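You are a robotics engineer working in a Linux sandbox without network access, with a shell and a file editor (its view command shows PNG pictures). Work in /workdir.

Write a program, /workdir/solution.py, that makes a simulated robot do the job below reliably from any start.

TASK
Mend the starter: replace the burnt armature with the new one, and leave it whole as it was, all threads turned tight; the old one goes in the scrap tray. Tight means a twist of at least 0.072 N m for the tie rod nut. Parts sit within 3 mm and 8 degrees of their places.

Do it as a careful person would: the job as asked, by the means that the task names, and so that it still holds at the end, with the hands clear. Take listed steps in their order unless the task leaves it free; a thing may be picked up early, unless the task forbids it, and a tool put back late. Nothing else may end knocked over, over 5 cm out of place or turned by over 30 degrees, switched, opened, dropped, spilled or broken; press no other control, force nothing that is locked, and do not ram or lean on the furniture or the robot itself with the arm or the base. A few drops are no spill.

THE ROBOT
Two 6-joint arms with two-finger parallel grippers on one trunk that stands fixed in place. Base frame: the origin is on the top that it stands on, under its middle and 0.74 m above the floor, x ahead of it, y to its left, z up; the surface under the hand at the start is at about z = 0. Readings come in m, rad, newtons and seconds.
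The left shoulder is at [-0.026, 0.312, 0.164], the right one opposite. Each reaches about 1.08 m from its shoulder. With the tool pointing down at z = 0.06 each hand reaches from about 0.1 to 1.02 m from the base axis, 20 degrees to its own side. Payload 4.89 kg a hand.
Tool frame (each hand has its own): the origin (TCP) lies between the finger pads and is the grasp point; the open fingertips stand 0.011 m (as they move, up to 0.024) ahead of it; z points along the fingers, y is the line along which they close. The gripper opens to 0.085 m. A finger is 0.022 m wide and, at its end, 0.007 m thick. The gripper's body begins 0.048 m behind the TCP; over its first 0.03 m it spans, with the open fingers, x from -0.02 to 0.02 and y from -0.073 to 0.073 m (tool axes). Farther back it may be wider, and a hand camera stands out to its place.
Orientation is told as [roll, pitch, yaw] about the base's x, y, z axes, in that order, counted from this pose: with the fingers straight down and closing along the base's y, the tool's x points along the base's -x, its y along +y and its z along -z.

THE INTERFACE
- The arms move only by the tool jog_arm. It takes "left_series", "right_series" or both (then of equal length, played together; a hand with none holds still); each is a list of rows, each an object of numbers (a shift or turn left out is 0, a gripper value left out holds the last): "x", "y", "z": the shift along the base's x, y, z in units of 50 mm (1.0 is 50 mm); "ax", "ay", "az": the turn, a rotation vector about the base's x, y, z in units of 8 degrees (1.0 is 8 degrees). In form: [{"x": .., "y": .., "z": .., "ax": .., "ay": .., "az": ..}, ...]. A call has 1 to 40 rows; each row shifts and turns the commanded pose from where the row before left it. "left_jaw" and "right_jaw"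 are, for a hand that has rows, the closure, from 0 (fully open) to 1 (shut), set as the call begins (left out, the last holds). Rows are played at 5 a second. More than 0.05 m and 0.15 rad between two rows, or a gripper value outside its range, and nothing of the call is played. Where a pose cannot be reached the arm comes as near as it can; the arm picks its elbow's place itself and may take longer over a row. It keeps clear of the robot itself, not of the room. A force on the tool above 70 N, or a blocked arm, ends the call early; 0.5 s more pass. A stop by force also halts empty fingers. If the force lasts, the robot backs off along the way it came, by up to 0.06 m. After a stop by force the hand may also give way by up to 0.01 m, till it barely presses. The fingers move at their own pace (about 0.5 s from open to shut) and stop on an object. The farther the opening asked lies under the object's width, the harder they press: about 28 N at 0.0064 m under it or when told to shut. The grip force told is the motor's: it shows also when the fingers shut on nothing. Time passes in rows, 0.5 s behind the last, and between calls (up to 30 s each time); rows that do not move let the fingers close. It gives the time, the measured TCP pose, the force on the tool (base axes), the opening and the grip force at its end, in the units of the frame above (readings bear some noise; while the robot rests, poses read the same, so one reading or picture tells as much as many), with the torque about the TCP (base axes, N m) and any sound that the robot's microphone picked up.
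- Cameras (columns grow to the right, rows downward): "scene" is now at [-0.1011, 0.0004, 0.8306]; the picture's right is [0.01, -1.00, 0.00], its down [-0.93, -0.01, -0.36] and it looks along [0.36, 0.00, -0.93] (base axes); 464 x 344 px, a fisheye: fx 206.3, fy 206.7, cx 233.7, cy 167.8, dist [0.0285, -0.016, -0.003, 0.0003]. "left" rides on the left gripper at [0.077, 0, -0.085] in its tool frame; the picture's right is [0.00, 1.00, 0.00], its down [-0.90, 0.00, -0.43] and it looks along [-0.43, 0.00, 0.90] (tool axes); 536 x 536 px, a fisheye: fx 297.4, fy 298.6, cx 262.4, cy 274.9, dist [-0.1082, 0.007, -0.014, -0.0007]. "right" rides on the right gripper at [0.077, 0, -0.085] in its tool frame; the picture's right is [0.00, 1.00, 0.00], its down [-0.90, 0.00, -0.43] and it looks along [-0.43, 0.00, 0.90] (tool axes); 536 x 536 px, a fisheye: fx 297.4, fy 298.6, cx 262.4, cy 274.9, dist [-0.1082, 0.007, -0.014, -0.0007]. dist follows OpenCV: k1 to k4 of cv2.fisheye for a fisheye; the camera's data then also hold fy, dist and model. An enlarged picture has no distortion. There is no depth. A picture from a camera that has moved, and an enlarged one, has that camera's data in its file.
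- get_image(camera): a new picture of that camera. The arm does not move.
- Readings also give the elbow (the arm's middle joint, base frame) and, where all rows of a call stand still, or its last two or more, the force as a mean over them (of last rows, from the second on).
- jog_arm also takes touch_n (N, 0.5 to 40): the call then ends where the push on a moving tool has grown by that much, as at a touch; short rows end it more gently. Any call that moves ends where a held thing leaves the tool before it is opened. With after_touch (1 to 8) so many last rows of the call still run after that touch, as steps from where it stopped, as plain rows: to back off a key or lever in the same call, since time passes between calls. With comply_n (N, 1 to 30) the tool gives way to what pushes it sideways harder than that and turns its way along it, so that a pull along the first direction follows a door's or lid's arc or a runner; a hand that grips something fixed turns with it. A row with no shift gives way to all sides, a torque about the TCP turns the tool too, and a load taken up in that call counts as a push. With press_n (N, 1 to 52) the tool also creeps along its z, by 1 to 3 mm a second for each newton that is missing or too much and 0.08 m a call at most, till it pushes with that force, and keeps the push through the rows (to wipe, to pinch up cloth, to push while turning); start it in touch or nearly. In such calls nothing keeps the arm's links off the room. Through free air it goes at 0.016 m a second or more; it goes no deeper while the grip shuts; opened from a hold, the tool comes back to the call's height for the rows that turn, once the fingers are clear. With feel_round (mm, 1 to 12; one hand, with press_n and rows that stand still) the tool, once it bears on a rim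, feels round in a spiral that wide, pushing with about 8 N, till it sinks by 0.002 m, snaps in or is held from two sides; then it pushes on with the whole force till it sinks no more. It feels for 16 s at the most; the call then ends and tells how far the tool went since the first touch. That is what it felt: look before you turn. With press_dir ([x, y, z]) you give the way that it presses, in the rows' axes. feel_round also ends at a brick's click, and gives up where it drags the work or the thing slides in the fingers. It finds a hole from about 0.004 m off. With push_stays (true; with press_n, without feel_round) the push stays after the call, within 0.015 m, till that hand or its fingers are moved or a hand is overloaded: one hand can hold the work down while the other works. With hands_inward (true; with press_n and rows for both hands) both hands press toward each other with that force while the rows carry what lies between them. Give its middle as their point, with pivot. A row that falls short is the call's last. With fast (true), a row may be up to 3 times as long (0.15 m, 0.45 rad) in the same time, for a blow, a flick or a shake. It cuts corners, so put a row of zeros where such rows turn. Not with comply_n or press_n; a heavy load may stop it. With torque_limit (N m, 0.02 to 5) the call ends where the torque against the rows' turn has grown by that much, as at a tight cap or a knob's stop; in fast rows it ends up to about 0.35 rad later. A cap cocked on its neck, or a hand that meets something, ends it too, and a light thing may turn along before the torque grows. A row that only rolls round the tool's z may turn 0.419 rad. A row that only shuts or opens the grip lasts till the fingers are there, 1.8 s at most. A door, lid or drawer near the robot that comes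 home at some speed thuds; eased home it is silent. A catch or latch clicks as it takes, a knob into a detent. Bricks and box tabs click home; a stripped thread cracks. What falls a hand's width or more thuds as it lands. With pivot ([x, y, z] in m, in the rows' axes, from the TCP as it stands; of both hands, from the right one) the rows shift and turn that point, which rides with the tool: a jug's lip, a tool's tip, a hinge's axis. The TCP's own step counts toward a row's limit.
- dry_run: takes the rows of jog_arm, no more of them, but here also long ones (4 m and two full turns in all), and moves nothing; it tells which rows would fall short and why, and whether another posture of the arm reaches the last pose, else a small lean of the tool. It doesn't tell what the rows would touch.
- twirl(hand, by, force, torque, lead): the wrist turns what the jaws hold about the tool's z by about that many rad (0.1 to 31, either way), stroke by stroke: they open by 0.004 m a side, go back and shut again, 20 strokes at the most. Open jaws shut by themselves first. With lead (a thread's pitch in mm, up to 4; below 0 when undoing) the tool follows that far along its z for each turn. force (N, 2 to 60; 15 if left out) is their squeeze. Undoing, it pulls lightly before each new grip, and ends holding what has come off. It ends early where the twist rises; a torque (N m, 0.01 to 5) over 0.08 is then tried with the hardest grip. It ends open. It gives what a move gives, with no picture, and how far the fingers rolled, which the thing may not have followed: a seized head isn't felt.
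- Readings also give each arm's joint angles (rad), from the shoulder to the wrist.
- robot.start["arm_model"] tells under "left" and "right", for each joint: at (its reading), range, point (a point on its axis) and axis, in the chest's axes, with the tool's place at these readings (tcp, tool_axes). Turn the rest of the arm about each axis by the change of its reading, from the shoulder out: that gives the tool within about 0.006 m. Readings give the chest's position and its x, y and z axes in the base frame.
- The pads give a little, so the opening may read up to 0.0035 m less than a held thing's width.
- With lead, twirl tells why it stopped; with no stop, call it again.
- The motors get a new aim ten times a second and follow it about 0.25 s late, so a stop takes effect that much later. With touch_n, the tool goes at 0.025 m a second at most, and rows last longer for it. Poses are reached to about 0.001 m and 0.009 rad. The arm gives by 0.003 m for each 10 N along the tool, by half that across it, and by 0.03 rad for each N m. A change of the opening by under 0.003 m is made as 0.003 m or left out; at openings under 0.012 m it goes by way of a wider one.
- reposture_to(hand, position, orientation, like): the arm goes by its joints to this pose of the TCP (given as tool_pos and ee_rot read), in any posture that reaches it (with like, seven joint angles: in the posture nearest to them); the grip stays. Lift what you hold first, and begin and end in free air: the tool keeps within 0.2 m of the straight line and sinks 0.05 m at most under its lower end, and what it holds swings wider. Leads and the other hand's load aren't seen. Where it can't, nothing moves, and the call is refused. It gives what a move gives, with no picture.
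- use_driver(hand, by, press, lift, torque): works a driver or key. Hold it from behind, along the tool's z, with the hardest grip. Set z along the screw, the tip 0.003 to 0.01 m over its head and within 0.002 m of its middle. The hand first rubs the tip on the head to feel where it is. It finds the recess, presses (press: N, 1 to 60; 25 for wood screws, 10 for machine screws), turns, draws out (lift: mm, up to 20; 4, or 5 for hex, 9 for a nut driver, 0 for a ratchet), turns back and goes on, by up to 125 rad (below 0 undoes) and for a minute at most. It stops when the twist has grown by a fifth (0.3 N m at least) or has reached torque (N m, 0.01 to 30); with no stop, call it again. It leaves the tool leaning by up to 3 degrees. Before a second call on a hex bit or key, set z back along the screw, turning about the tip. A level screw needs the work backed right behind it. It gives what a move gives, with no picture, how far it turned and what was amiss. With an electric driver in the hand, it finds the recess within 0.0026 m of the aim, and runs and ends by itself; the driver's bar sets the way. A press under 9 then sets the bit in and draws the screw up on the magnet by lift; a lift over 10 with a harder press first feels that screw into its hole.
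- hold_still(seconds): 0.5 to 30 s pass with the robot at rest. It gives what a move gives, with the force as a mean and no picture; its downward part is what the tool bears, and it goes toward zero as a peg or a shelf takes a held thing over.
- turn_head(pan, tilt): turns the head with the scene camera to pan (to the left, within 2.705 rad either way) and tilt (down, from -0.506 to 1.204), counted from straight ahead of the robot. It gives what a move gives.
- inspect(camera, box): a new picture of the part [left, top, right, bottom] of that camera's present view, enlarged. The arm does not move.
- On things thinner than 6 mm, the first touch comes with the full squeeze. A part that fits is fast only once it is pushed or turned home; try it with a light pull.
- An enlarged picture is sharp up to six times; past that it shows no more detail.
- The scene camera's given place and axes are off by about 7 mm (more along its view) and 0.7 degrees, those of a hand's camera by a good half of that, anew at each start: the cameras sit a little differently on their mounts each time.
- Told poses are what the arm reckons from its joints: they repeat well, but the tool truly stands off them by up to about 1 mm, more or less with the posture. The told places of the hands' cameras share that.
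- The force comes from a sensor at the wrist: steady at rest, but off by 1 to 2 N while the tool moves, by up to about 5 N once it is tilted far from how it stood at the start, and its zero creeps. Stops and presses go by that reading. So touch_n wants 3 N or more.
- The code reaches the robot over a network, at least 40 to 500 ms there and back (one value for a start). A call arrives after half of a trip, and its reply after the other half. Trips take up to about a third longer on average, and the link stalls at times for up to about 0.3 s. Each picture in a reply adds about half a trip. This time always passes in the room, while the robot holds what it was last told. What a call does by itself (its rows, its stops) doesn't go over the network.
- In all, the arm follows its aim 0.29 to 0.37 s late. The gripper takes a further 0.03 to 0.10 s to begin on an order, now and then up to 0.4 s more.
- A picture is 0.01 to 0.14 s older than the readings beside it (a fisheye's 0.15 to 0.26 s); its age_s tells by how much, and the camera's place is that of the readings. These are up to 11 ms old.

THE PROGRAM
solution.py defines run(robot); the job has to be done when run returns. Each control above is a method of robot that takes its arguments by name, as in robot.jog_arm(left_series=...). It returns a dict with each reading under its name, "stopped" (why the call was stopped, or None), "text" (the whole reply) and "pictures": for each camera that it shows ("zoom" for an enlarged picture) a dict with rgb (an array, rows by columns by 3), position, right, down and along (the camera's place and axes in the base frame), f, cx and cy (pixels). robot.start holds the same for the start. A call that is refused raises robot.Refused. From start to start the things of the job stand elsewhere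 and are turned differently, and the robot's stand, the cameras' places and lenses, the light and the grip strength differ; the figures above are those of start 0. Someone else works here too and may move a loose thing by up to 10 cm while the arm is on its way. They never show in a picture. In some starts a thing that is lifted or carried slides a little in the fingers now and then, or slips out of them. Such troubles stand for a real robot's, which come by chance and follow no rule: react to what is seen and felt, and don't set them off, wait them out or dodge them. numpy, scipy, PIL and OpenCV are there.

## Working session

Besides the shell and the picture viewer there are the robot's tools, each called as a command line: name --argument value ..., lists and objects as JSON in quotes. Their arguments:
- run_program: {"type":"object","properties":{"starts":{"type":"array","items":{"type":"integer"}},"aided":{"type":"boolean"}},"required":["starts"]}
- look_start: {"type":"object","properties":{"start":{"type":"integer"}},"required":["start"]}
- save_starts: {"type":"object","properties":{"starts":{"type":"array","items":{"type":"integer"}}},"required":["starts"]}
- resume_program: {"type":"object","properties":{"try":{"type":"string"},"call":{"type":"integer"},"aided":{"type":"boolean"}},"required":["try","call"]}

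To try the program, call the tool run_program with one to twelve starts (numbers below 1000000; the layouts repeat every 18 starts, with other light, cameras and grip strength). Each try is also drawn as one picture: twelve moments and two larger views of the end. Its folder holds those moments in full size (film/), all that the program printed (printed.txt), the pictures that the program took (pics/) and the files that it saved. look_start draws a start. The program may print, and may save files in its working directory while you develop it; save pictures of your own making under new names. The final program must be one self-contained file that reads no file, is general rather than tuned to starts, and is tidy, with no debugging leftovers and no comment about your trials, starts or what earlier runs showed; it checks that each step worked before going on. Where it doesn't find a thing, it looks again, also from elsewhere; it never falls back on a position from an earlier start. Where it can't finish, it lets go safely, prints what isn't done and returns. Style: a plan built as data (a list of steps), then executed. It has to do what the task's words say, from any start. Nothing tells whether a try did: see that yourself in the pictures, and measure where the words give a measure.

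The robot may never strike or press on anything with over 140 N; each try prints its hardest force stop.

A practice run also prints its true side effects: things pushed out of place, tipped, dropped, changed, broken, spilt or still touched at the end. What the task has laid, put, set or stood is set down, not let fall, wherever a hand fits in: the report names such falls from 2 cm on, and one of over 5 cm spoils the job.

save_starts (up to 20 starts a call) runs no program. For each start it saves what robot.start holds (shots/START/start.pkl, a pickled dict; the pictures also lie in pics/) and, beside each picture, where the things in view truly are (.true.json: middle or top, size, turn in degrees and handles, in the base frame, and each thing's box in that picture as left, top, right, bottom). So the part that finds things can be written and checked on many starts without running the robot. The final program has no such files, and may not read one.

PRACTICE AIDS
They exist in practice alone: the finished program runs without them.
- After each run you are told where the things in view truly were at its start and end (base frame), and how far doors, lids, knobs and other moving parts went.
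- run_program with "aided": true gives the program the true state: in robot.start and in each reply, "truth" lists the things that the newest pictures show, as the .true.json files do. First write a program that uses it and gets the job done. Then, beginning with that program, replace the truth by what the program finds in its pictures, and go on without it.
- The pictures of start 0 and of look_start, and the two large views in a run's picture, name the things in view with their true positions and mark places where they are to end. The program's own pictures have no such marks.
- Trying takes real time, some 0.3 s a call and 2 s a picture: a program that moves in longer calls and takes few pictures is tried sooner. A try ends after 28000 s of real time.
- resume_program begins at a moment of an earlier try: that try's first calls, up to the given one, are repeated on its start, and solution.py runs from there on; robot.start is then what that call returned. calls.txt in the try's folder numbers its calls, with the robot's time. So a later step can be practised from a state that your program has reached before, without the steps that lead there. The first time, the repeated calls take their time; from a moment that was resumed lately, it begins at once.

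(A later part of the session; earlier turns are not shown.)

```bash
cd /workdir && cat src/e_job.py
```

```text
# ---------------------------------------------------------------- the work place

CRUISE = ROD_TOP + 0.016    # nothing that the hand carries goes across lower than this
ROOM = 0.02                 # a gap that counts as ample
SURE = 0.3                  # the score from which an outline counts as seen
LEANS = np.radians([0, 10, -10, 20, -20, 30, -30])
YAWS = np.arange(8) * FULL / 8


class Bench:
    """The robot at its bench: what it knows of the things there, and how it gets about and looks."""

    def __init__(self, robot):
        self.robot = robot
        self.arms = [Arm(robot, 'left', [shift(0.35, 0.15, 0.4)]),
                     Arm(robot, 'right', [shift(0.33, -0.33, 0.65), frame((0.13, -0.12, 0.69), 0.9)])]
        self.arm = self.worker = None               # the arm that is out, and the one that suits the starter
        self.held = self.hold = None                # the part in the jaws, and its pose in the hand's frame
        self.wood = self.wall = self.leaflets = None
        self.pans = cycle((-0.6, -0.9, -0.3))
        parts = [nut('first nut', ROD), nut('second nut', -ROD), end_cover(), brush_plate(),
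                 armature('burnt armature'), armature('new armature', colour='copper', place='bench')]
        self.parts = {part.name: part for part in parts}
        self.starter = Thing('starter', self.starter_outline(), 0.06, ROD_TOP, HALF, 'blue')
        self.tray = scrap_tray()

    def starter_outline(self):
        """The starter as it looks from above with the parts that are on it now."""
        on = {name: part for name, part in self.parts.items() if part.place == 'starter'}
        top = on.get('end cover') or on.get('brush plate')
        return np.vstack([BASE_PLATE, moved(top.outline, top.seat) if top else CASE_RIM,
                          *(moved(ROD_END, shift(x)) for x in (ROD, -ROD))])

    @property
    def loose(self):
        return [part for part in self.parts.values() if part.place == 'bench']

    @property
    def hang(self):
        """How far the fingers, or what they hold, reach under the TCP."""
        return self.held.grip + PAD if self.held else TIPS

    # -- keeping clear

    def posts(self):
        """Upright cylinders (x, y, radius, height) round what stands on the bench."""
        posts = [(*self.starter.pose[:2, 3], 0.03, 0.132)]
        posts += [(*apply(self.starter.pose, (x, 0, 0))[:2], 0.01, ROD_TOP) for x in (ROD, -ROD)]
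        posts += [(*part.middle[:2], part.height / 2, 2 * part.radius) if part.lying else
                  (*part.middle[:2], part.radius + 0.1 * part.height, part.height) for part in self.loose]
        return np.array(posts)

    def to_leaflets(self, points):
        """How far each point is from the leaflets, which lean back from their front edges."""
        x, y, z = points.T[..., None]
        before = 0.9 * (self.leaflets[:, 0] + 0.5 * z - x)
        return np.hypot(before.clip(0), y - self.leaflets[:, 1]).min(1, initial=1.0)

    def gap(self, arm, pose, at=None):
        """The least gap round the arm, up to ROOM; the hand may come close to what stands `at` a point."""
        links = arm.links(pose)
        if links is None or abs(arm.wrist_turn(pose)) > 2.85:
            return -1.0
        hand = np.c_[apply(pose, HAND_BALLS[:, :3]), HAND_BALLS[:, 3]]
        posts = self.posts()
        others = posts if at is None else posts[norm(posts[:, :2] - at[:2], axis=1) > 0.045]
        gaps = [ROOM]
        for balls, things in ((links.reshape(-1, 4), posts), (hand, others)):
            x, y, z, radius = balls.T[..., None]
            beside = np.hypot(x - things[:, 0], y - things[:, 1]) - things[:, 2]
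            gaps += [np.min(np.hypot(beside.clip(0), (z - things[:, 3]).clip(0)) - radius, initial=ROOM),
                     np.min(y - radius - self.wall), np.min(self.to_leaflets(balls[:, :3]) - balls[:, 3])]
        own = np.vstack([*links[:2], *(other.resting_links for other in self.arms if other is not arm)])
        gaps.append(np.min(norm(hand[:, None, :3] - own[:, :3], axis=-1) - hand[:, 3:] - own[:, 3]))
        return min(gaps)

    def above(self, pose, hang=0.0):
        """The pose raised until what hangs from the hand is at cruising height."""
        return self.arm.within_reach(shift(z=max(0.0, CRUISE + max(hang, self.hang) - pose[2, 3])) @ pose)

    def rate(self, way, at=None, hang=0.0):
        """How good some poses in a row are for the hand: room comes first, then little lean and turning."""
        arm, top = self.arm, self.above(way[0], hang)
        room = min(self.gap(arm, pose, at) for pose in (*way, top, *arm.line(top, way[0], 0.06)))
        if room > -ROOM:
            across = arm.line(self.above(arm.pose), top, 0.1, 1.0)
            room = min(room, *(self.gap(arm, pose, at) + ROOM / 2 for pose in across))
        turning = abs(arm.wrist_turn(way[0]) - arm.wrist_turn(arm.pose))
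        return room - 0.012 * np.mean([lean_of(pose) for pose in way]) - 0.0004 * turning

    def best(self, ways, what, at=None, hang=0.0, enough=np.inf):
        """The first of the ways that rates well enough, or else the best one."""
        rates = []
        for way in ways:
            rates.append(self.rate(way, at, hang))
            if rates[-1] > enough:
                break
        if max(rates, default=-1) < -0.005:
            raise Cramped(f'the {self.arm.side} arm has no room to {what}')
        return ways[int(np.argmax(rates))]

    def travel(self, goal, opening=None):
        """Up, across at cruising height and down to the goal."""
        for stop, jaws in (self.above(self.arm.pose), None), (self.above(goal), opening), (goal, None):
            if jaws or not np.allclose(stop[:3, 3], self.arm.pose[:3, 3], atol=0.002) \
                    or not np.allclose(stop, self.arm.pose, atol=0.02):
                self.arm.go(stop, opening=jaws, stride=0.03 if self.held else 0.04)

    def use(self, arm):
        """Send the arm that is out to rest and bring out this one, or none."""
        if self.arm not in (arm, None):
            for stop in self.above(self.arm.pose, 0.12), *self.arm.way_to_rest:
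                self.arm.go(stop)
        if arm not in (self.arm, None):
            for stop in arm.way_to_rest[-2::-1]:
                arm.go(stop)
        self.arm = arm
        if arm and arm.mount is None:
            self.calibrate()

    # -- looking

    def overview(self):
        """The bench from the head camera, with both arms out of the way."""
        arm = self.arm
        self.use(None)
        self.robot.turn_head(pan=next(self.pans), tilt=1.1)
        whole = View(self.robot.get_image(camera='scene')['pictures']['scene'])
        area = np.array(list(product((0.05, 0.6), (-0.72, 0.1), [0])))
        view = View(self.robot.inspect(camera='scene', box=whole.frame_round(area))['pictures']['zoom'])
        self.use(arm)
        return view

    def look(self, point, radius, height=0.0, level=0.0, yaws=YAWS):
        """A picture with the camera as straight over that point as the arm allows."""
        level = max(level, CRUISE + self.hang + 0.005)
        ways = [[frame(point[:2], yaw, lean) @ shift(0.08, 0, level / np.cos(lean) + 0.08 * np.tan(lean))]
                for yaw, lean in product(yaws, LEANS)]
        self.travel(self.best(ways, 'look there')[0])
        return self.arm.picture(point, radius, height)

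    def stances(self, thing, centre, step):
        """All the ways in which the thing may stand at that place."""
        if thing.period:
            turns = np.linspace(-0.5, 0.5, 2 + int(thing.period * thing.radius / step / 1.5)) * thing.period
            return [frame(centre[:2], yaw_of(thing.pose) + turn) for turn in turns]
        lying = [frame((*centre[:2], thing.radius), yaw, QUARTER) @ shift(z=-thing.height / 2)
                 for yaw in np.arange(0, FULL, step / 0.03)]
        return [frame((*centre[:2], z), yaw_of(self.arm.pose)) for z in (0, 0.006)] + lying

    def match(self, view, thing, pose, radius=0.004, lifts=(0.0,), turn=0.06):
        """The pose near the given one at which the thing's outline fits the picture, and its score."""
        if not thing.period and lean_of(pose) < 1:
            turns = [yaw_of(self.arm.pose) - yaw_of(pose)]
        else:
            turns = spread(turn, 0.001 / thing.radius if thing.period else 0.02)
        middle = shift(*apply(pose, UP * thing.height / 2))
        poses = [middle @ frame(UP * lift, yaw) @ inv(middle) @ pose for yaw, lift in product(turns, lifts)]
        return search(view, thing.outline, poses, radius, 0.0007)

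    def spot(self, view, thing):
        """Place a thing roughly by its colour; whether it shows."""
        middle = view.patch(thing.colour, {'blue': 0.01, 'red': 0.025, 'copper': 0.055}[thing.colour])
        if middle is not None:
            thing.pose = frame(middle, QUARTER if thing.pose is None else yaw_of(thing.pose))
        return middle is not None

    def vacant(self, places, thing):
        """Which of the places are not known to be taken by something else."""
        others = [other for other in (self.starter, *self.loose) if other is not thing]
        return np.all([self.to_leaflets(np.c_[places, np.zeros(len(places))]) > 0.01,
                       *(norm(places - other.middle[:2], axis=1) > other.radius + 0.004 for other in others)], 0)

    def hunt(self, thing, attempt):
        """A wide look for a thing; later attempts look from elsewhere. Whether it shows."""
        if thing.colour and attempt == 2 and not self.held:
            self.spot(self.overview(), thing)
        centre = thing.middle * (1, 1, 0)
        if attempt > 2:
            centre[:2] += 0.14 * around(4)[attempt % 4]
        try:
            view = self.look(centre, 0.19, level=0.27)
        except Cramped:
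            if attempt <= 2:
                raise
            return False
        radius, step = 0.16, np.clip(thing.radius / 12, 0.001, 0.003)
        if thing.colour:
            if not self.spot(view, thing):
                return False
            centre, radius = thing.middle, 0.05
        pose, score = search(view, thing.outline, self.stances(thing, centre, step), radius, step,
                             lambda places: self.vacant(places, thing))
        if score > SURE:
            thing.pose = pose
        return score > SURE

    def find(self, thing, yaws=None):
        """See from above exactly where a thing stands on the bench; the picture."""
        self.starter.outline = self.starter_outline()
        if yaws is None:
            yaws = yaw_of(thing.pose) + (np.array([0, HALF]) if thing is self.starter else YAWS)
        for attempt in range(1 if thing.colour and thing is not self.starter else 0, 7):
            if attempt and not self.hunt(thing, attempt):
                continue
            view = self.look(thing.middle, max(0.045, thing.radius + 0.012, 0.07 * thing.lying), thing.height, yaws=yaws)
            pose, score = self.match(view, thing, thing.pose, 0.008, turn=min(0.05 + 0.004 / thing.radius, 0.55))
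            if score > SURE:
                level = (0, 0.002, 0.002, 0.05, 0, 0) if lean_of(pose) > 1 else (0.002, 0.002, 0, 0, 0, 0.05)
                thing.pose = refine([view], thing.outline, pose, level)
                return view
        raise Trouble(f'the {thing.name} is not to be seen')

    def calibrate(self):
        """Learn how the working hand's camera sits, by looking at the starter from all round."""
        arm, starter = self.arm, self.starter
        starter.outline = self.starter_outline()
        view = self.look(starter.middle, 0.12, starter.height, level=0.27)
        stances = [shift(z=z) @ pose for pose in self.stances(starter, starter.middle, 0.003) for z in spread(0.01, 0.01)]
        rough, score = search(view, starter.outline, stances, 0.04, 0.003)
        if score < SURE:
            raise Trouble('the starter is not to be seen')
        starter.pose = frame(rough[:2, 3], yaw_of(rough))
        stands = []
        for turn, offsets in zip((0, 0, 1, 2, 2, 3), ([0.08], [0], [0.08, 0.04, 0], [0], [0.08, 0.04], [0.08, 0.04, 0])):
            poses = [starter.pose @ frame(yaw=turn * QUARTER) @ shift(x, 0, 0.19) for x in offsets]
            stands += [pose for pose in poses if self.gap(arm, pose) > 0.01][:1]
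        views, rows, tops = [], [], []
        for stand in sorted(stands, key=arm.wrist_turn):
            self.travel(stand, opening=0.085)
            view = arm.picture(starter.middle, 0.075, starter.height)
            pose, _ = search(view, starter.outline, [shift(z=z) @ starter.pose for z in spread(0.02, 0.004)], 0.024, 0.002)
            pose, score = self.match(view, starter, pose, 0.003, spread(0.004, 0.001))
            if score > SURE:
                pose = refine([view], starter.outline, pose, (0.002,) * 3 + (0.01, 0.01, 0.03))
                views.append(view)
                rows.append(np.c_[np.eye(3)[:, :2], -view.told[:3, :3]])
                tops.append(apply(pose, 0.13 * UP) - 0.13 * UP)
        if len(views) < 3:
            raise Trouble('the starter does not show clearly enough to set up the camera')
        solution = np.linalg.lstsq(np.vstack(rows), np.concatenate(tops), rcond=None)[0]
        views[0].mount = np.r_[solution[2:], 0, 0, 0]
        pose = refine(views, starter.outline, frame(solution[:2], yaw_of(starter.pose)),
                      (0.005, 0.005, 0, 0.001, 0.001, 0.05), (0.004,) * 3 + (0.01,) * 3, (8, 6, 4, 3, 2, 1.5, 1.5))
        arm.mount, starter.pose = views[0].mount, frame(pose[:2, 3], yaw_of(pose))
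```

```bash
cd /workdir && cat src/f_steps.py src/g_plan.py src/z_debug.py
```

```text
# ---------------------------------------------------------------- handling the parts

HOVER = 0.035       # how far over a grip the hand stops for a last look
TIGHT = 0.12        # N m; well over the 0.072 asked for, and less than the jaws can hold
TRAY_FLOOR = 0.004


class Hands(Bench):
    """Taking, carrying and putting down."""

    def gripping(self, part):
        return abs(self.arm.read('grip_width') - part.width) < 0.0025 and self.arm.read('gripper_force') > 5

    def grip_on(self, part):
        """The best pose of the hand for taking the part; at a nut on its rod, with room to turn."""
        seated = part.place == 'starter'
        turns, pitches, sweep = (0, HALF), [0], [0]
        if part.threaded:
            turns, sweep = np.arange(6) * part.period, (0, 0.5, -0.5, 1, -1) if seated else [0]
        elif not part.period and not seated:
            turns = turns if part.lying else YAWS
            pitches = np.add.outer((QUARTER, -QUARTER) if part.lying else 0, LEANS[:5]).ravel()
        grips = [shift(z=-0.003 * part.lying) @ part.pose @ frame(UP * part.grip, turn, pitch) @ shift(z=PAD)
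                 for turn, pitch in product(turns, pitches)]
        ways = [[grip @ frame(yaw=turn) for turn in sweep] for grip in grips if lean_of(grip) < 0.4]
        return self.best(ways, f'take the {part.name}', part.middle, part.grip + PAD)[0]

    def sight(self, part):
        """Bring the open jaws over a part and see exactly how it sits."""
        seated = part.place == 'starter'
        views = [self.find(self.starter if seated else part)]
        if seated:
            part.pose = self.starter.pose @ part.seat
        self.travel(shift(z=HOVER) @ self.grip_on(part), part.opening)
        if seated and not part.threaded:
            return
        views.append(self.arm.picture(part.middle, max(0.025, part.radius + 0.012, 0.07 * part.lying), part.height))
        if seated:
            pose, score = self.match(views[1], part, part.pose, 0.0, np.arange(-0.001, 0.015, 0.0007), part.period / 2)
        else:
            pose, score = self.match(views[1], part, part.pose, 0.002, np.arange(-0.002, 0.015, 0.001))
        if score < SURE:
            part.place = 'bench'
            raise Trouble(f'the {part.name} is no longer there')
        if seated:
            part.pose = refine(views[1:], part.outline, pose, (0, 0, 0.001, 0, 0, 0.1))
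        else:
            turns = (0.05, 0, 0) if part.lying else (0, 0, 0.05 * bool(part.period))
            part.pose = refine(views, part.outline, pose, (0.002,) * 3 + turns)

    def straddle(self, part):
        """Lower the open jaws round the part that was just sighted."""
        grip, pads = self.grip_on(part), -PAD * UP
        self.arm.line_up(shift(z=HOVER) @ grip, pads)
        if self.arm.move(grip, stride=0.003, touch_n=5):
            raise Trouble(f'the fingers met something on their way to the {part.name}')
        self.arm.line_up(grip, pads)

    def unscrew(self, nut):
        """Turn a nut until it comes off its rod and stays in the jaws."""
        for _ in range(6):
            self.sight(nut)
            self.straddle(nut)
            self.arm.do('twirl', hand=self.arm.side, by=-31, force=20, torque=1.0, lead=-1.0)
            if self.gripping(nut):
                return
        raise Trouble(f'the {nut.name} does not come off')

    def take(self, part):
        """Get the part into the jaws and lift it clear."""
        if part is self.held:
            return
        arm, place = self.arm, part.place
        if part.threaded and place == 'starter':
            self.unscrew(part)
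        else:
            self.sight(part)
            self.straddle(part)
        arm.jaws(0)
        if not self.gripping(part):
            part.place = 'bench'
            raise Trouble(f'the jaws missed the {part.name}')
        start = arm.pose
        self.held, part.place = part, 'hand'
        yaw = yaw_of(part.pose if part.period >= QUARTER else start)
        self.hold = inv(start) @ frame(apply(start, -PAD * UP), yaw) @ shift(z=-part.grip)
        if arm.move(self.above(start), stride=0.004, touch_n=5 + part.weight) and self.gripping(part):
            arm.move(start, stride=0.002, touch_n=5 + part.weight)
            self.release(place)
            raise Trouble(f'the {part.name} sticks')
        self.check_hold()

    def check_hold(self):
        """See how the part sits in the jaws now: it may have slid, or swung about the line of the pads."""
        arm, part = self.arm, self.held
        pose = arm.pose @ self.hold
        view = arm.picture(apply(pose, UP * part.height / 2), max(0.025, part.radius + 0.012), part.height)
        if not self.gripping(part):
            raise Trouble(f'the {part.name} has left the jaws')
        pads = arm.pose @ shift(z=-PAD)
        swings = spread(0.1, 0.05) if part.period else spread(0.6, 0.025)
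        poses = [pads @ frame(UP * slide, pitch=swing) @ inv(pads) @ pose
                 for swing, slide in product(swings, spread(0.006, 0.0015))]
        pose, score = search(view, part.outline, poses, 0.004, 0.001)
        if score > SURE:
            give = (0.001, 0.001, 0.001, 0.002, 0.02, 0.03 * bool(part.period))
            self.hold = inv(arm.pose) @ refine([view], part.outline, pose, give)

    def lower(self, goal, start):
        """Bring the held part straight down from `start` over the goal till it bears; how far over it that is."""
        arm = self.arm
        arm.line_up(shift(z=start) @ goal, self.hold[:3, 3])
        arm.move(shift(z=-0.004) @ goal, stride=0.001, touch_n=4 + self.held.weight)
        if not self.gripping(self.held):
            raise Trouble(f'the {self.held.name} has left the jaws')
        return (arm.pose - goal)[2, 3]

    def release(self, place):
        """Open the jaws where the part has come to rest, and rise."""
        arm, part = self.arm, self.held
        pose = arm.pose @ self.hold
        part.pose, part.place, self.held = frame(pose[:2, 3], yaw_of(pose)), place, None
        arm.jaws(part.width + 0.01)
        arm.go(self.above(arm.pose), stride=0.01)

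    def bare_spot(self):
        """Where the held part can stand: on bare bench between the arms, leaving the wide places free."""
        part, yaw = self.held, yaw_of(self.arm.pose @ self.hold)
        need, middle = max(part.radius, part.opening / 2) + 0.015, self.starter.pose[:2, 3] * (0.9, 0.6)
        for _ in range(6):
            room = distance_transform_edt(self.wood) * CELL
            for other in self.starter, *self.loose:
                room = np.minimum(room, norm(GROUND - other.middle[:2], axis=-1) - max(other.radius, other.height / 2))
            spots, room = (table[::3, ::3][room[::3, ::3] > need] for table in (GROUND, room))
            order = np.argsort(norm(spots - middle, axis=1) + 3 * room)[:300]
            ways = [[frame(spot, yaw + turn) @ inv(self.hold)] for turn in (0, QUARTER, -QUARTER) for spot in spots[order]]
            way = self.best(ways, f'put the {part.name} down', enough=0.7 * ROOM)
            spot = way[0] @ self.hold
            view = self.look(spot[:3, 3], 0.13, yaws=yaw_of(way[0]) + YAWS)
            for other in self.loose:
                if other.colour:
                    self.spot(view, other)
            distance = norm(GROUND - spot[:2, 3], axis=-1)
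            if view.ground('wood')[distance < need - 0.008].mean() > 0.96 and self.rate(way) > -0.005:
                return spot
            self.wood &= distance > 0.01
        raise Trouble(f'there is no bare spot for the {part.name}')

    def set_aside(self):
        """Stand the held part on the bench."""
        spot = self.bare_spot()
        self.check_hold()
        goal = spot @ inv(self.hold)
        self.travel(shift(z=0.02) @ goal)
        if self.lower(goal, 0.02) > 0.008:
            raise Trouble(f'something is under the {self.held.name}')
        self.release('bench')

    def insert(self):
        """Put the held part on its seat, feeling round a little where it does not go in at once."""
        part, starter = self.held, self.starter
        ways = [[starter.pose @ part.seat @ frame(yaw=turn) @ inv(self.hold)] for turn in (0, HALF)]
        goal = self.best(ways, f'put the {part.name} on', apply(starter.pose, part.seat[:3, 3]),
                         enough=ROOM / 2 if part.period >= QUARTER else np.inf)[0]
        seat = inv(starter.pose) @ goal @ self.hold
        self.find(starter, [yaw_of(goal)])
        self.travel(self.above(starter.pose @ seat @ inv(self.hold)))
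        self.check_hold()
        goal, start = starter.pose @ seat @ inv(self.hold), part.entry - seat[2, 3]
        self.arm.line_up(self.above(goal), self.hold[:3, 3])
        if self.arm.move(shift(z=start) @ goal, stride=0.004, touch_n=4 + part.weight):
            raise Trouble(f'the {part.name} met something over the starter')
        for offset in ((0, 0), *(0.0009 * around(6)), *(0.0018 * around(8))):
            if self.lower(shift(*offset) @ goal, start) < part.rise + 0.002:
                return self.release('starter')
            self.arm.go(shift(z=start + goal[2, 3] - self.arm.pose[2, 3]) @ self.arm.pose, stride=0.004)
        raise Trouble(f'the {part.name} does not go home')

    def lay_in_tray(self):
        """Set the held armature's foot in the tray aslant, and lower it on to its side about that foot."""
        arm, part = self.arm, self.held
        self.find(self.tray)
        slant = np.radians(np.linspace(14, 87, 24))
        heights = np.maximum(part.grip * np.cos(slant) + 0.004 * np.sin(slant),
                             (part.grip - 0.0325) * np.cos(slant) + part.radius * np.sin(slant)) + TRAY_FLOOR + 0.0015
        runs = part.grip * (np.sin(slant.clip(0, np.radians(62))) - np.sin(slant[0])) - 0.012
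        ways = [[self.tray.pose @ frame(yaw=heading) @ frame((run, 0, height), facing, lean * np.cos(facing)) @ shift(z=PAD)
                 for run, height, lean in zip(runs, heights, np.radians(np.linspace(*leans, len(slant))))]
                for heading in np.add.outer((0, HALF), spread(0.5, 0.25)).ravel()
                for facing, *leans in product((0, HALF), (30, 42), (0, 12, 24, 36))]
        way = self.best(ways, 'reach into the tray')
        self.travel(shift(z=0.06) @ way[0])
        arm.move(shift(z=0.012) @ way[0], stride=0.004, touch_n=5)
        if not arm.move(shift(z=-0.03) @ way[0], stride=0.001, touch_n=3) or not self.gripping(part):
            raise Trouble(f'the {part.name} did not meet the floor of the tray')
        pads = apply(arm.pose, -PAD * UP)[2]
        way = [shift(z=min(0.0, pads - height)) @ pose for pose, height in zip(way, heights)]
        if arm.move(*way, stride=0.003, touch_n=15) and arm.pose[2, 3] > way[-1][2, 3] + 0.008:
            raise Trouble(f'the {part.name} does not lie down')
        self.release('tray')


# ---------------------------------------------------------------- the job

class Job(Hands):
    """The steps. Each starts from whatever state things are in, so it can be tried again."""

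    def survey(self):
        """Find the things and the bounds of the bench, and bring out the arm that suits the starter's place."""
        self.use(None)
        for arm in self.arms:
            for stop in arm.way_to_rest:
                arm.go(stop)
        view = self.overview()
        if not self.spot(view, self.starter):
            raise Trouble('the starter is not to be seen')
        hidden = [thing for thing in (self.tray, *self.loose) if not self.spot(view, thing)]
        for thing in hidden:
            thing.pose = self.starter.pose
        self.wood = largest(view.ground('wood'))
        self.wall = GROUND[self.wood][:, 1].min()
        pale = view.ground('pale') & np.all(GROUND > (self.starter.pose[0, 3], self.wall + 0.04), -1)
        patches, _ = label(pale)
        pale &= np.bincount(patches.ravel())[patches] > 300
        self.leaflets = np.array([GROUND[column.argmax(), k] for k, column in enumerate(pale.T)
                                  if column.any() and k % 3 == 0]).reshape(-1, 2)
        work = [self.starter.pose @ shift(x, 0, z) for x, z in ((ROD, 0.15), (-ROD, 0.15), (ROD, 0.19), (-ROD, 0.19),
                                                                (0, 0.118), (0, 0.27))]
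        self.worker = max(self.arms, key=lambda arm: min(0.015, *(
            max(self.gap(arm, pose @ frame(yaw=turn), pose[:3, 3]) for turn in (0, HALF)) for pose in work)))
        self.use(self.worker)
        for thing in hidden:
            self.find(thing)

    def remove(self, part):
        """Take a part off the starter and stand it on the bench."""
        if part.place != 'bench':
            self.take(part)
            self.set_aside()
        self.find(part)

    def scrap(self, part):
        """Lay a part in the scrap tray, and see that it is there."""
        if part.place != 'tray':
            self.take(part)
            self.lay_in_tray()
        view = self.find(self.tray)
        inside = np.all(abs((GROUND - self.tray.pose[:2, 3]) @ self.tray.pose[:2, :2]) < (0.064, 0.049), -1)
        if np.sum(inside & ~view.ground('red', TRAY_FLOOR + part.radius)) * CELL ** 2 < 2 * part.radius ** 2:
            part.place = 'bench'
            raise Trouble(f'the {part.name} is not in the tray')

    def fit(self, part):
        """Put a part on its seat in the starter."""
        if part.place != 'starter':
            self.take(part)
            self.insert()

    def run_down(self, nut):
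        """Screw a nut down its rod until it bears on the cover."""
        self.fit(nut)
        stopped = None
        for _ in range(7):
            self.sight(nut)
            if stopped and nut.pose[2, 3] < nut.seat[2, 3] + 0.002:
                return
            self.straddle(nut)
            stopped = self.arm.do('twirl', hand=self.arm.side, by=31, force=15, torque=0.1, lead=1.0)
        self.take(nut)
        raise Trouble(f'the {nut.name} does not go down its thread')

    def tighten(self, nut):
        """Turn a nut on with the hardest grip until the wrist feels that it is tight."""
        arm = self.arm
        for _ in range(4):
            self.sight(nut)
            self.straddle(nut)
            slack, twist = arm.twist(), 0.0
            arm.jaws(0)
            start = arm.pose
            for turn in np.arange(0.1, 1.05, 0.1):
                if twist >= TIGHT or not self.gripping(nut):
                    break
                arm.go(start @ frame(yaw=-turn))
                twist = arm.twist() - slack
            arm.jaws(nut.opening)
            if twist >= TIGHT:
                return
        raise Trouble(f'the {nut.name} does not get tight')

    def withdraw(self):
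        """Take the hand clear."""
        self.use(None)

    def recover(self):
        """Get the hand up out of the work, and note a part that has left the jaws."""
        arm, part = self.arm, self.held
        arm.do('hold_still', seconds=1)
        if part and not self.gripping(part):
            pose = arm.pose @ self.hold
            part.pose, self.held = frame(pose[:2, 3], yaw_of(pose)), None
            part.place = 'starter' if apart(pose, self.starter.pose @ part.seat) < 0.005 else 'bench'
        if not self.held:
            arm.jaws(min(0.085, arm.read('grip_width') + 0.01))
        arm.go(self.above(arm.pose), stride=0.01)

    def carry_out(self, step, parts):
        """Do one step, trying again after trouble; whether it is done."""
        trouble = None
        for attempt in range(6):
            try:
                if not trouble:
                    self.use(self.worker)
                elif self.arm:
                    self.recover()
                    cramped = isinstance(trouble, Cramped)
                    if self.held and (cramped or attempt % 2 == 0):
                        self.set_aside()
                    self.use(next(arm for arm in self.arms if (arm is self.arm) != cramped))
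                getattr(self, step)(*parts)
                return True
            except (Trouble, self.robot.Refused) as error:
                trouble = error
                print(f'{step}: {error}')
        return False

    def let_go(self):
        """Give up: put down what is held and take the hand clear."""
        for action in self.recover, self.set_aside, self.withdraw:
            with suppress(Trouble, self.robot.Refused):
                if self.arm and (self.held or action != self.set_aside):
                    action()


PLAN = [
    ('survey',),
    ('remove', 'first nut'),
    ('remove', 'second nut'),
    ('remove', 'end cover'),
    ('remove', 'brush plate'),
    ('scrap', 'burnt armature'),
    ('fit', 'new armature'),
    ('fit', 'brush plate'),
    ('fit', 'end cover'),
    ('run_down', 'first nut'),
    ('run_down', 'second nut'),
    ('tighten', 'first nut'),
    ('tighten', 'second nut'),
    ('withdraw',),
]


def run(robot):
    job = Job(robot)
    for number, (step, *names) in enumerate(PLAN):
        if not job.carry_out(step, [job.parts[name] for name in names]):
            job.let_go()
            print('Not done:', '; '.join(' '.join(rest) for rest in PLAN[number:]))
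            return
    print('The starter is mended and the burnt armature is in the scrap tray.')


# ================================================================ DEV ONLY
import pickle as _pk, sys as _sys, time as _time, traceback as _tb
_LOG = open('log.txt', 'w'); _FITS = []; _J = []
def _log(*a): _LOG.write(' '.join(map(str, a)) + '\n'); _LOG.flush()
def _p(p): return '[%.1f %.1f %.1f y%.1f l%.1f]' % (*(1e3 * p[:3, 3]), np.degrees(yaw_of(p)), np.degrees(lean_of(p)))
def _name(o):
    j = _J[0]
    return next((t.name for t in (j.starter, j.tray, *j.parts.values()) if t.outline is o), '?')
_WATCH = ('starter case', 'scrap tray', 'tie rod nut', 'end cover', 'brush plate', 'new armature', 'burnt armature')
class _Proxy:
    def __init__(s, r): s._r = r; s.start = r.start; s.Refused = r.Refused; s.n = 0; s.seen = {}
    def __getattr__(s, name):
        def call(**k):
            s.n += 1; o = getattr(s._r, name)(**k); fr = _sys._getframe(1); chain = []
            while fr and len(chain) < 4:
                if fr.f_code.co_name not in ('do', 'move', 'go', 'carry_out', 'run', '_run'): chain.append(fr.f_code.co_name)
                if fr.f_code.co_name == 'carry_out': break
                fr = fr.f_back
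            sd = 'right' if 'right_series' in k or k.get('hand') == 'right' or k.get('camera') == 'right' else 'left'
            if name == 'hold_still' and _J[0].arm: sd = _J[0].arm.side
            for p in o.get('pictures', {}).values(): p['n'] = s.n
            ks = {a: (len(b) if a.endswith('series') else round(b, 3) if isinstance(b, float) else b) for a, b in k.items()}
            line = '#%d t%.0f %s %s %s' % (s.n, o.get('time', 0), '<'.join(chain), name, ','.join(f'{a[-6:]}={b}' for a, b in ks.items()))
            if sd + '_tool_pos' in o and name != 'inspect':
                line += ' %s F%s Mz%s w%s g%s' % (_p(frame(o[sd + '_tool_pos'], *o[sd + '_ee_rot'][::-1])), o[sd + '_force'], o[sd + '_moment'][2], o[sd + '_grip_width'], o[sd + '_gripper_force'])
            if o.get('stopped'): line += ' STOP ' + str(o['stopped'])[:160]
            ex = [l for l in o['text'].split('\n') if not l.startswith(('time', 'left_', 'right_', 'chest', 'head pan', 'stopped')) and l.strip()]
            if ex and name not in ('inspect', 'get_image'): line += ' TEXT ' + ' | '.join(ex)[:220]
            _log(line)
            tr = o.get('truth')
            if tr:
                tr = tr if isinstance(tr, list) else tr['things']
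                new = []
                for t in tr:
                    if t['name'] in _WATCH:
                        txt = '%s %s y%s l%s z%s' % (t['name'], t['centre'][:2], t['yaw'], t['tilt'], t['foot_top_z'][0])
                        if txt not in s.seen: s.seen[txt] = 1; new.append(txt)
                if new: _log('   TRUE', '; '.join(new))
            return o
        return call
_search, _refine = search, refine
def search(view, outline, poses, radius, step, allowed=None):
    t = _time.process_time(); pose, score = _search(view, outline, poses, radius, step, allowed)
    _log('   search', _name(outline), 'r%.0f' % (radius * 1e3), _p(pose), 'score %.2f' % score, 'cpu %.1f' % (_time.process_time() - t))
    _FITS.append(dict(kind='search', n=[view.picture.get('n')], name=_name(outline), outline=outline, pose=pose, mount=view.mount, score=score, by=_sys._getframe(1).f_code.co_name))
    return pose, score
def refine(views, outline, pose, *a, **k):
    new = _refine(views, outline, pose, *a, **k); by = _sys._getframe(1).f_code.co_name
    _log('   refine', _name(outline), _p(new), ('hold ' + _p(inv(_J[0].arm.pose) @ new)) if by == 'check_hold' else '', np.round(views[0].mount * 1e3, 1) if len(views) > 2 else '')
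    _FITS.append(dict(kind='refine', n=[v.picture.get('n') for v in views], name=_name(outline), outline=outline, pose=new, mount=views[0].mount, by=by, hand=_J[0].arm.pose))
    return new
_carry, _init, _run, _print = Job.carry_out, Job.__init__, run, print
def _carry_out(self, step, parts):
    _log('=== STEP', step, [p.name for p in parts]); ok = _carry(self, step, parts)
    _pk.dump([{**f, 'outline': f['outline'].astype(np.float32) if f['kind'] == 'refine' or f['score'] < .35 else None} for f in _FITS], open('fits.pkl', 'wb'))
    return ok
def _new_init(self, robot): _J[:] = [self]; _init(self, robot)
Job.carry_out, Job.__init__ = _carry_out, _new_init
def print(*a): _log('!!!', *a); _print(*a)
def run(robot):
    try: _run(_Proxy(robot))
    except Exception: _log(_tb.format_exc()); raise
```

```bash
cd /workdir && ls runs | tail -20; cat dev/show.sh dev/fits.py dev/load.py dev/mock.py; cat /tmp/runmock.sh; cat dev/dims.py
```

```text
008_start0
009_start0
010_start1
010_start12
010_start16
010_start20
010_start21
010_start24
010_start27
010_start28
010_start4
010_start5
010_start7
010_start8
011_start0
011_start1
012_start0
012_start11
012_start16
012_start8
# usage: show.sh run from-pattern nlines [all]
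f=/workdir/runs/$1/log.txt
if [ "$4" = all ]; then P='.'; else P='^(===|!!!|   (refine|TRUE))|STOP|score 0\.[0-3]'; fi
awk -v pat="$2" 'index($0,pat){on=1} on' $f | grep -E "$P" | sed -e 's/cpu 0\.[0-9]//; s/the force on the tool changed by/dF/; s/stopped in row/row/; s/ (\(left\|right\) hand)//; s/; the commanded pose.*//; s/jog_arm series=/n/; s/ TEXT.*//; s/armature/arm/g; s/brush plate/ring/g; s/\[0\./[./g; s/-0\.\([0-9][0-9]\)/-.\1/g' | cut -c1-${5:-190} | head -$3
import sys,pickle; sys.path.insert(0,'/workdir/dev')
from load import *
def fits(run): return pickle.load(open(f'/workdir/runs/{run}/fits.pkl','rb'))
import functools,re
@functools.cache
def picmap(run):
    ns=[int(l.split()[0][1:]) for l in open(f'/workdir/runs/{run}/log.txt') if l.startswith('#') and ' inspect ' in l]
    fs=sorted(glob.glob(f'/workdir/runs/{run}/pics/*_zoom.png'),key=lambda f:int(os.path.basename(f).split('_')[0]))
    return dict(zip(ns,fs))
def viewof(run,f,i=-1): return View(pic(picmap(run)[f['n'][i]]),f['mount'])
def label_im(im,t): cv2.putText(im,t,(4,22),0,.8,(255,255,0),2); return im
if __name__=='__main__':
    name,by=sys.argv[1],sys.argv[2]; ims=[]
    for run in sys.argv[4:]:
        for f in fits(run):
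            if f['kind']=='refine' and name in f['name'] and (by=='any' or f['by']==by):
                v=viewof(run,f); ims.append(label_im(draw(v,[(f['outline'].astype(float),f['pose'])]),f'{run[9:]}#{f["n"][-1]}'))
    n=int(sys.argv[3]); ims=ims[:n]; sheet(ims,4,size=400); print(len(ims),ims[0].shape)
import sys,json,glob,os,numpy as np,cv2
from PIL import Image
_src=''.join(open(f).read() for f in sorted(glob.glob('/workdir/src/[a-y]_*.py')))
exec(compile(_src,'sol','exec'),globals())
def pic(path):
    d=json.load(open(path[:-4]+'.json')); d['rgb']=np.array(Image.open(path).convert('RGB')); return d
def pics(run,pat='*zoom.png'): return sorted(glob.glob(f'/workdir/runs/{run}/pics/{pat}'))
def draw(view,items,scale=1,im=None):
    im=cv2.resize(np.clip(view.rgb,0,255).astype(np.uint8),None,fx=scale,fy=scale,interpolation=cv2.INTER_CUBIC)
    for o,p in items:
        sh,at,n=view.edges(o,p)
        for u,v in at[sh]: cv2.circle(im,(int(round(((u+.5)*scale-.5)*16)),int(round(((v+.5)*scale-.5)*16))),10,(0,255,0),-1,cv2.LINE_AA,4)
    return im
def sheet(ims,cols,out='/tmp/m.png',size=None):
    if size: ims=[cv2.resize(i,(size,size*i.shape[0]//i.shape[1]),interpolation=cv2.INTER_AREA) for i in ims]
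    h=max(i.shape[0] for i in ims); w=max(i.shape[1] for i in ims)
    W=np.zeros((h*((len(ims)+cols-1)//cols),w*cols,3),np.uint8)
    for k,i in enumerate(ims): W[h*(k//cols):h*(k//cols)+i.shape[0],w*(k%cols):w*(k%cols)+i.shape[1]]=i
    Image.fromarray(W).save(out)
SS=[(.355,-.235),(.305,-.285),(.355,-.235),(.305,-.235),(.255,-.385),(.355,-.385),(.355,-.235),(.255,-.235),(.355,-.285),(.305,-.285),(.255,-.385),(.255,-.385),(.255,-.235),(.355,-.235),(.355,-.235),(.255,-.385),(.305,-.435),(.255,-.235)]
np.set_printoptions(precision=2,suppress=True,linewidth=200)
import sys,pickle,time; sys.path.insert(0,'/workdir/dev')
import load as L
from load import *
def things(k):
    T={}
    for f in glob.glob(f'/workdir/shots/{k}/pics/*.true.json'):
        for t in json.load(open(f))['things']: T.setdefault(t['name'],t)
    return T
class Mock:
    class Refused(Exception): pass
    def __init__(s,k,moveA=(0,0),moveT=(0,0)):
        s.start=pickle.load(open(f'/workdir/shots/{k}/start.pkl','rb')); s.r=dict(s.start); s.t=0; s.k=k
        T=things(k); s.T=T; S=SS[k]
        s.S=frame(S,-QUARTER)
        t=T.get('scrap tray'); s.tray=frame(np.add(t['centre'][:2],moveT),np.radians(t['yaw'])) if t else frame((S[0]+.05,S[1]-.18),QUARTER)
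        a=T.get('new armature'); s.miss=[n for n in('scrap tray','new armature','starter motor leaflet') if n not in T]
        if a is None: a=dict(centre=[S[0]-.1,S[1]+.05,.054],tilt=0)
        c=np.add(a['centre'],(*moveA,0))
        s.A=frame((*c[:2],c[2]-.054)) if a['tilt']<45 else frame(c,HALF,QUARTER)@shift(z=-.054)
        s.pose={sd:frame(s.start[sd+'_tool_pos']) for sd in('left','right')}; s.log=[]
    def reply(s,st=None):
        for sd,p in s.pose.items():
            s.r[sd+'_tool_pos']=p[:3,3].copy(); s.r[sd+'_ee_rot']=Rotation.from_matrix(p[:3,:3]).as_euler('xyz')
        s.r['stopped']=st; s.t+=.8; return dict(s.r)
    def jog_arm(s,touch_n=None,**k):
        sd='left' if 'left_series' in k else 'right'; j=s.job; rows=k[sd+'_series']; assert 1<=len(rows)<=40
        if sd+'_jaw' in k:
            w=(1-k[sd+'_jaw'])*.085; assert 0<=k[sd+'_jaw']<=1
            if w==0: s.r[sd+'_grip_width']=s.target.width; s.r[sd+'_gripper_force']=28
            else: s.r[sd+'_grip_width']=w; s.r[sd+'_gripper_force']=0; s.r[sd+'_moment']=[0,0,0]
        for r in rows:
            d=np.array([r.get(a,0) for a in 'xyz'])*.05; w=np.array([r.get('a'+a,0) for a in 'xyz'])*np.radians(8)
            assert norm(d)<=.05 and norm(w)<=.15,(d,w)
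            p=s.pose[sd].copy(); p[:3,3]+=d; p[:3,:3]=Rotation.from_rotvec(w).as_matrix()@p[:3,:3]; s.t+=max(.2,norm(d)/.025 if touch_n else 0)
            if w[2]<-.05 and s.r[sd+'_gripper_force']>5: s.r[sd+'_moment']=[0,0,s.r[sd+'_moment'][2]+.03]
            if touch_n and touch_n<15 and j.held and d[2]<0:
                f=p@j.hold; h=j.held
                if lean_of(f)>.4: f=p@shift(z=-PAD); f=frame(f[:3,3]-(0,0,.086))
                sup=h.seat[2,3]+h.rise if apart(f,j.starter.pose@h.seat)<.004 else 0.004 if apart(f,s.tray)<.08 else 0
                if f[2,3]<sup: return s.reply('touch')
            s.pose[sd]=p
            arm=[a for a in j.arms if a.side==sd][0]
            if j.wall is not None and j.leaflets is not None and p[2,3]<.39:
                g=j.gap(arm,p,p[:3,3]-.02*p[:3,2])
                if g<0.002: s.log.append((s.step,sd,round(g,3),p[:3,3].round(3)))
        return s.reply()
    def hold_still(s,seconds): s.t+=seconds-.5; return s.reply()
    def turn_head(s,**k): return s.reply()
    def twirl(s,hand,by,**k):
        s.t+=200
        if by<0: s.r[hand+'_grip_width']=.012; s.r[hand+'_gripper_force']=20
        return s.reply('x')
    def get_image(s,camera): return {'pictures':{'scene':s.start['pictures']['scene']}}
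    def inspect(s,camera,box):
        assert 0<=box[0]<box[2]<=535 and 0<=box[1]<box[3]<=535,box
        return {'pictures':{'zoom':s.start['pictures'][camera]}}
G0=View.ground
def rect(c,size,yaw): return np.all(abs((GROUND-c[:2])@frame(yaw=np.radians(yaw))[:2,:2])<np.array(size[:2])/2,-1)
def trial(k,**kw):
    m=Mock(k,**kw); j=m.job=Job(m); S=SS[k]; m.r['left_moment']=m.r['right_moment']=[0,0,0]
    def search(view,outline,poses,*a):
        if outline is j.starter.outline: return m.S@frame(yaw=HALF),.6
        if outline is j.tray.outline: return m.tray,.6
        p=[p for p in j.parts.values() if p.outline is outline][0]; m.target=p
        if p is j.held: return j.arm.pose@j.hold,.6
        if p.name=='new armature' and not getattr(m,'taken',0): return m.A,.6
        return p.pose,.6
    def patch(v,c,z): return {'blue':m.S[:2,3],'red':m.tray[:2,3],'copper':apply(m.A,UP*.054)[:2] if not getattr(m,'taken',0) else None}[c]
    lf=m.T.get('starter motor leaflet') or dict(centre=[S[0]+.29,S[1]-.03,0],size=[.42,.193],yaw=90)
    ov=glob.glob(f'/workdir/runs/010_start{k}/pics/007_zoom.png')+glob.glob(f'/workdir/runs/010_start{k+18}/pics/007_zoom.png')
    def ground(v,c,z=0):
        if ov and c in('wood','pale'): return G0(View(pic(ov[0])),c) if m.step==('survey',) else np.ones(GROUND.shape[:2],bool)
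        leaf=rect(lf['centre'],lf['size'],lf['yaw'])
        if c=='pale': return leaf
        if c=='red': return leaf&False
        return ~(leaf|rect(m.tray[:3,3],(.17,.15),np.degrees(yaw_of(m.tray)))|rect(m.S[:3,3],(.128,.104),90)|rect(m.S[:3,3]+(.04,-.05,0),(.12,.1),90)|rect(m.S[:3,3]+(.085,.195,0),(.128,.062),90)|(GROUND[...,1]>S[1]+.31)|(GROUND[...,1]<S[1]-.33)|(norm(GROUND-(.06,-.42),axis=-1)<.13)|(GROUND[...,0]<.06))
    L.search=search; L.refine=lambda v,o,p,*a,**k:p; View.patch=patch; View.ground=ground
    cal=Job.calibrate
    g=j.grip_on
    def grip_on(p): m.target=p; r=g(p); m.leans.append(round(np.degrees(lean_of(r)))); return r
    j.grip_on=grip_on; m.leans=[]
    rel=j.release
    def release(pl):
        if j.held.name=='new armature': m.taken=1
        rel(pl)
    j.release=release
    bst=j.best
    def best(ways,what,*a,**k):
        w=bst(ways,what,*a,**k)
        if 'tray' in what: m.trayinfo='tray rate %.1f lean %.0f-%.0f hd %.0f'%(1e3*j.rate(w),np.degrees(lean_of(w[0])),np.degrees(lean_of(w[-1])),np.degrees(np.arctan2(*(w[-1]-w[0])[1::-1,3])))
        return w
    j.best=best; m.trayinfo=''
    def calibrate(): j.arm.mount=np.zeros(6); j.look(j.starter.middle,.12,level=.27)
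    j.calibrate=calibrate
    t0=time.time(); ok=True; spots=[]
    for step,*names in PLAN:
        m.step=(step,*names)
        if not j.carry_out(step,[j.parts[n] for n in names]): ok=False; break
        if step=='remove': spots.append(tuple((j.parts[names[0]].pose[:2,3]-S).round(2).tolist()))
    worst={}
    for st,sd,gg,p in m.log:
        if st not in worst or gg<worst[st][1]: worst[st]=(sd,gg,p)
    print(k,'OK' if ok else f'FAIL {m.step}',j.worker.side,'real' if ov else 'synth','sim %.0f cpu %.0f'%(m.t,time.time()-t0),'lean',max(m.leans,default=0),m.trayinfo,spots,m.miss or '',worst or '',flush=True)
if __name__=='__main__':
    for k in (map(int,sys.argv[1:]) if sys.argv[1:] else range(18)): trial(k)
cd /workdir; (OMP_NUM_THREADS=1 python3 dev/mock.py 0 1 2 3 4 5 6 7 8 > /tmp/a.txt 2>&1 & OMP_NUM_THREADS=1 python3 dev/mock.py 9 10 11 12 13 14 15 16 17 > /tmp/b.txt 2>&1; wait); cat /tmp/a.txt /tmp/b.txt | uniq | cut -c1-330
import sys; sys.path.insert(0,'/workdir/dev')
from load import *
def featfit(items,o,reaches=(5,3,2,1.5),fitz=True):
    """items: (view,pose); returns normal offset (outward) and dz"""
    d=np.zeros(2)
    def mod(d):
        m=o.copy(); m[:,0]+=d[0]*o[:,4]; m[:,1]-=d[0]*o[:,3]; m[:,2]+=d[1]; return m
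    for r in reaches:
        J=[];G=[];W=[]
        for v,p in items:
            sh,at,n=v.edges(mod(d),p)
            if not sh.any(): continue
            g,c=v.nearest_edges(at[sh],n[sh],r)
            J.append(np.array([np.sum((v.project(apply(p,mod(d+e)[sh,:3]))-at[sh])*n[sh],1)/1e-5 for e in 1e-5*np.eye(2)]).T); G.append(g); W.append(c)
        J,G,W=map(np.concatenate,(J,G,W)); s=np.zeros(2)
        for _ in range(8):
            w=W/(1+((G-J@s)/(0.35*r))**2)**2
            s=np.linalg.solve(J.T*w@J+np.diag([1,1 if fitz else 1e15]),J.T*w@G)
        d+=s
    return d*1000,np.sum(W[np.abs(G-J@s)<1])/len(G)
```

```bash
cd /workdir && grep -n "!!!" runs/012_start*/log.txt | cut -c1-200; grep -n "out of reach\|robot's body" runs/012_start16/log.txt | cut -c1-420 | head -20
```

```text
runs/012_start0/log.txt:537:!!! fit: the brush plate has left the jaws
runs/012_start0/log.txt:704:!!! run_down: the fingers met something on their way to the first nut
runs/012_start0/log.txt:725:!!! run_down: the fingers met something on their way to the first nut
runs/012_start0/log.txt:744:!!! run_down: the fingers met something on their way to the first nut
runs/012_start0/log.txt:765:!!! run_down: the fingers met something on their way to the first nut
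runs/012_start0/log.txt:786:!!! run_down: the fingers met something on their way to the first nut
runs/012_start0/log.txt:803:!!! run_down: the fingers met something on their way to the first nut
runs/012_start0/log.txt:809:!!! Not done: run_down first nut; run_down second nut; tighten first nut; tighten second nut; withdraw
runs/012_start11/log.txt:270:!!! remove: something is under the end cover
runs/012_start11/log.txt:513:!!! fit: the left arm did not get through: stopped in row 6 (left hand): the held thing left the tool; the commanded pose is now the measured one
runs/012_start11/log.txt:518:!!! fit: the left arm did not get through: out of reach
runs/012_start11/log.txt:523:!!! fit: the left arm did not get through: out of reach
runs/012_start11/log.txt:528:!!! fit: the left arm did not get through: out of reach
runs/012_start11/log.txt:533:!!! fit: the left arm did not get through: out of reach
runs/012_start11/log.txt:538:!!! fit: the left arm did not get through: out of reach
runs/012_start11/log.txt:544:!!! Not done: fit brush plate; fit end cover; run_down first nut; run_down second nut; tighten first nut; tighten second nut; withdraw
runs/012_start16/log.txt:321:!!! remove: the right arm did not get through: out of reach
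runs/012_start16/log.txt:326:!!! remove: the right arm did not get through: out of reach
runs/012_start16/log.txt:330:!!! remove: the right arm did not get through: out of reach
runs/012_start16/log.txt:334:!!! remove: the right arm did not get through: out of reach
runs/012_start16/log.txt:338:!!! remove: the right arm did not get through: out of reach
runs/012_start16/log.txt:342:!!! remove: the right arm did not get through: out of reach
runs/012_start16/log.txt:352:!!! Not done: remove brush plate; scrap burnt armature; fit new armature; fit brush plate; fit end cover; run_down first nut; run_down second nut; tighten first nut; tight
runs/012_start8/log.txt:426:!!! fit: the new armature met something over the starter
runs/012_start8/log.txt:595:!!! fit: the new armature does not go home
runs/012_start8/log.txt:623:!!! fit: something is under the new armature
runs/012_start8/log.txt:789:!!! fit: the new armature does not go home
runs/012_start8/log.txt:1565:!!! The starter is mended and the burnt armature is in the scrap tray.
319:#212 t648 travel<look<bare_spot<set_aside jog_arm series=13 [220.6 -341.7 184.3 y119.3 l0.2] F[0.3, -1.0, -0.7] Mz0.01 w0.0557 g40.5 TEXT right hand out of reach, approached as far as the arm can: row 5 (row 5: the arm would meet the robot's body; short by 0.021 m and 0.087 rad) | right joints allow a turn about the tool's z of: [0.0, -0.524]
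321:!!! remove: the right arm did not get through: out of reach
324:#215 t652 travel<look<bare_spot<set_aside jog_arm series=13 [219.8 -341.2 184.3 y119.8 l0.2] F[-0.3, -1.1, -0.9] Mz-0.01 w0.0557 g40.4 TEXT right hand out of reach, approached as far as the arm can: row 1 (row 1: the arm would meet the robot's body; short by 0.014 m and 0.105 rad) | right joints allow a turn about the tool's z of: [0.0, -0.524]
326:!!! remove: the right arm did not get through: out of reach
329:#218 t656 travel<look<bare_spot<set_aside jog_arm series=13 [219.9 -341.2 184.3 y119.8 l0.2] F[-0.3, -0.7, -0.9] Mz-0.01 w0.0557 g40.9 TEXT right hand out of reach, approached as far as the arm can: row 1 (row 1: the arm would meet the robot's body; short by 0.015 m and 0.122 rad) | right joints allow a turn about the tool's z of: [0.0, -0.524]
330:!!! remove: the right arm did not get through: out of reach
333:#221 t660 travel<look<bare_spot<set_aside jog_arm series=13 [219.9 -341.2 184.3 y119.8 l0.2] F[-0.3, -1.0, -0.8] Mz0.0 w0.0557 g40.3 TEXT right hand out of reach, approached as far as the arm can: row 1 (row 1: the arm would meet the robot's body; short by 0.015 m and 0.122 rad) | right joints allow a turn about the tool's z of: [0.0, -0.524]
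334:!!! remove: the right arm did not get through: out of reach
337:#224 t665 travel<look<bare_spot<set_aside jog_arm series=13 [219.9 -341.2 184.3 y119.8 l0.2] F[-0.2, -1.0, -1.0] Mz-0.01 w0.0557 g40.2 TEXT right hand out of reach, approached as far as the arm can: row 1 (row 1: the arm would meet the robot's body; short by 0.015 m and 0.122 rad) | right joints allow a turn about the tool's z of: [0.0, -0.524]
338:!!! remove: the right arm did not get through: out of reach
341:#227 t669 travel<look<bare_spot<set_aside jog_arm series=13 [219.9 -341.2 184.3 y119.8 l0.2] F[-0.2, -1.0, -0.8] Mz-0.01 w0.0557 g40.6 TEXT right hand out of reach, approached as far as the arm can: row 1 (row 1: the arm would meet the robot's body; short by 0.015 m and 0.122 rad) | right joints allow a turn about the tool's z of: [0.0, -0.524]
342:!!! remove: the right arm did not get through: out of reach
345:#230 t673 travel<look<bare_spot<set_aside jog_arm series=13 [219.9 -341.2 184.3 y119.8 l0.2] F[-0.2, -1.0, -1.0] Mz-0.01 w0.0557 g40.8 TEXT right hand out of reach, approached as far as the arm can: row 1 (row 1: the arm would meet the robot's body; short by 0.015 m and 0.122 rad) | right joints allow a turn about the tool's z of: [0.0, -0.524]
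```

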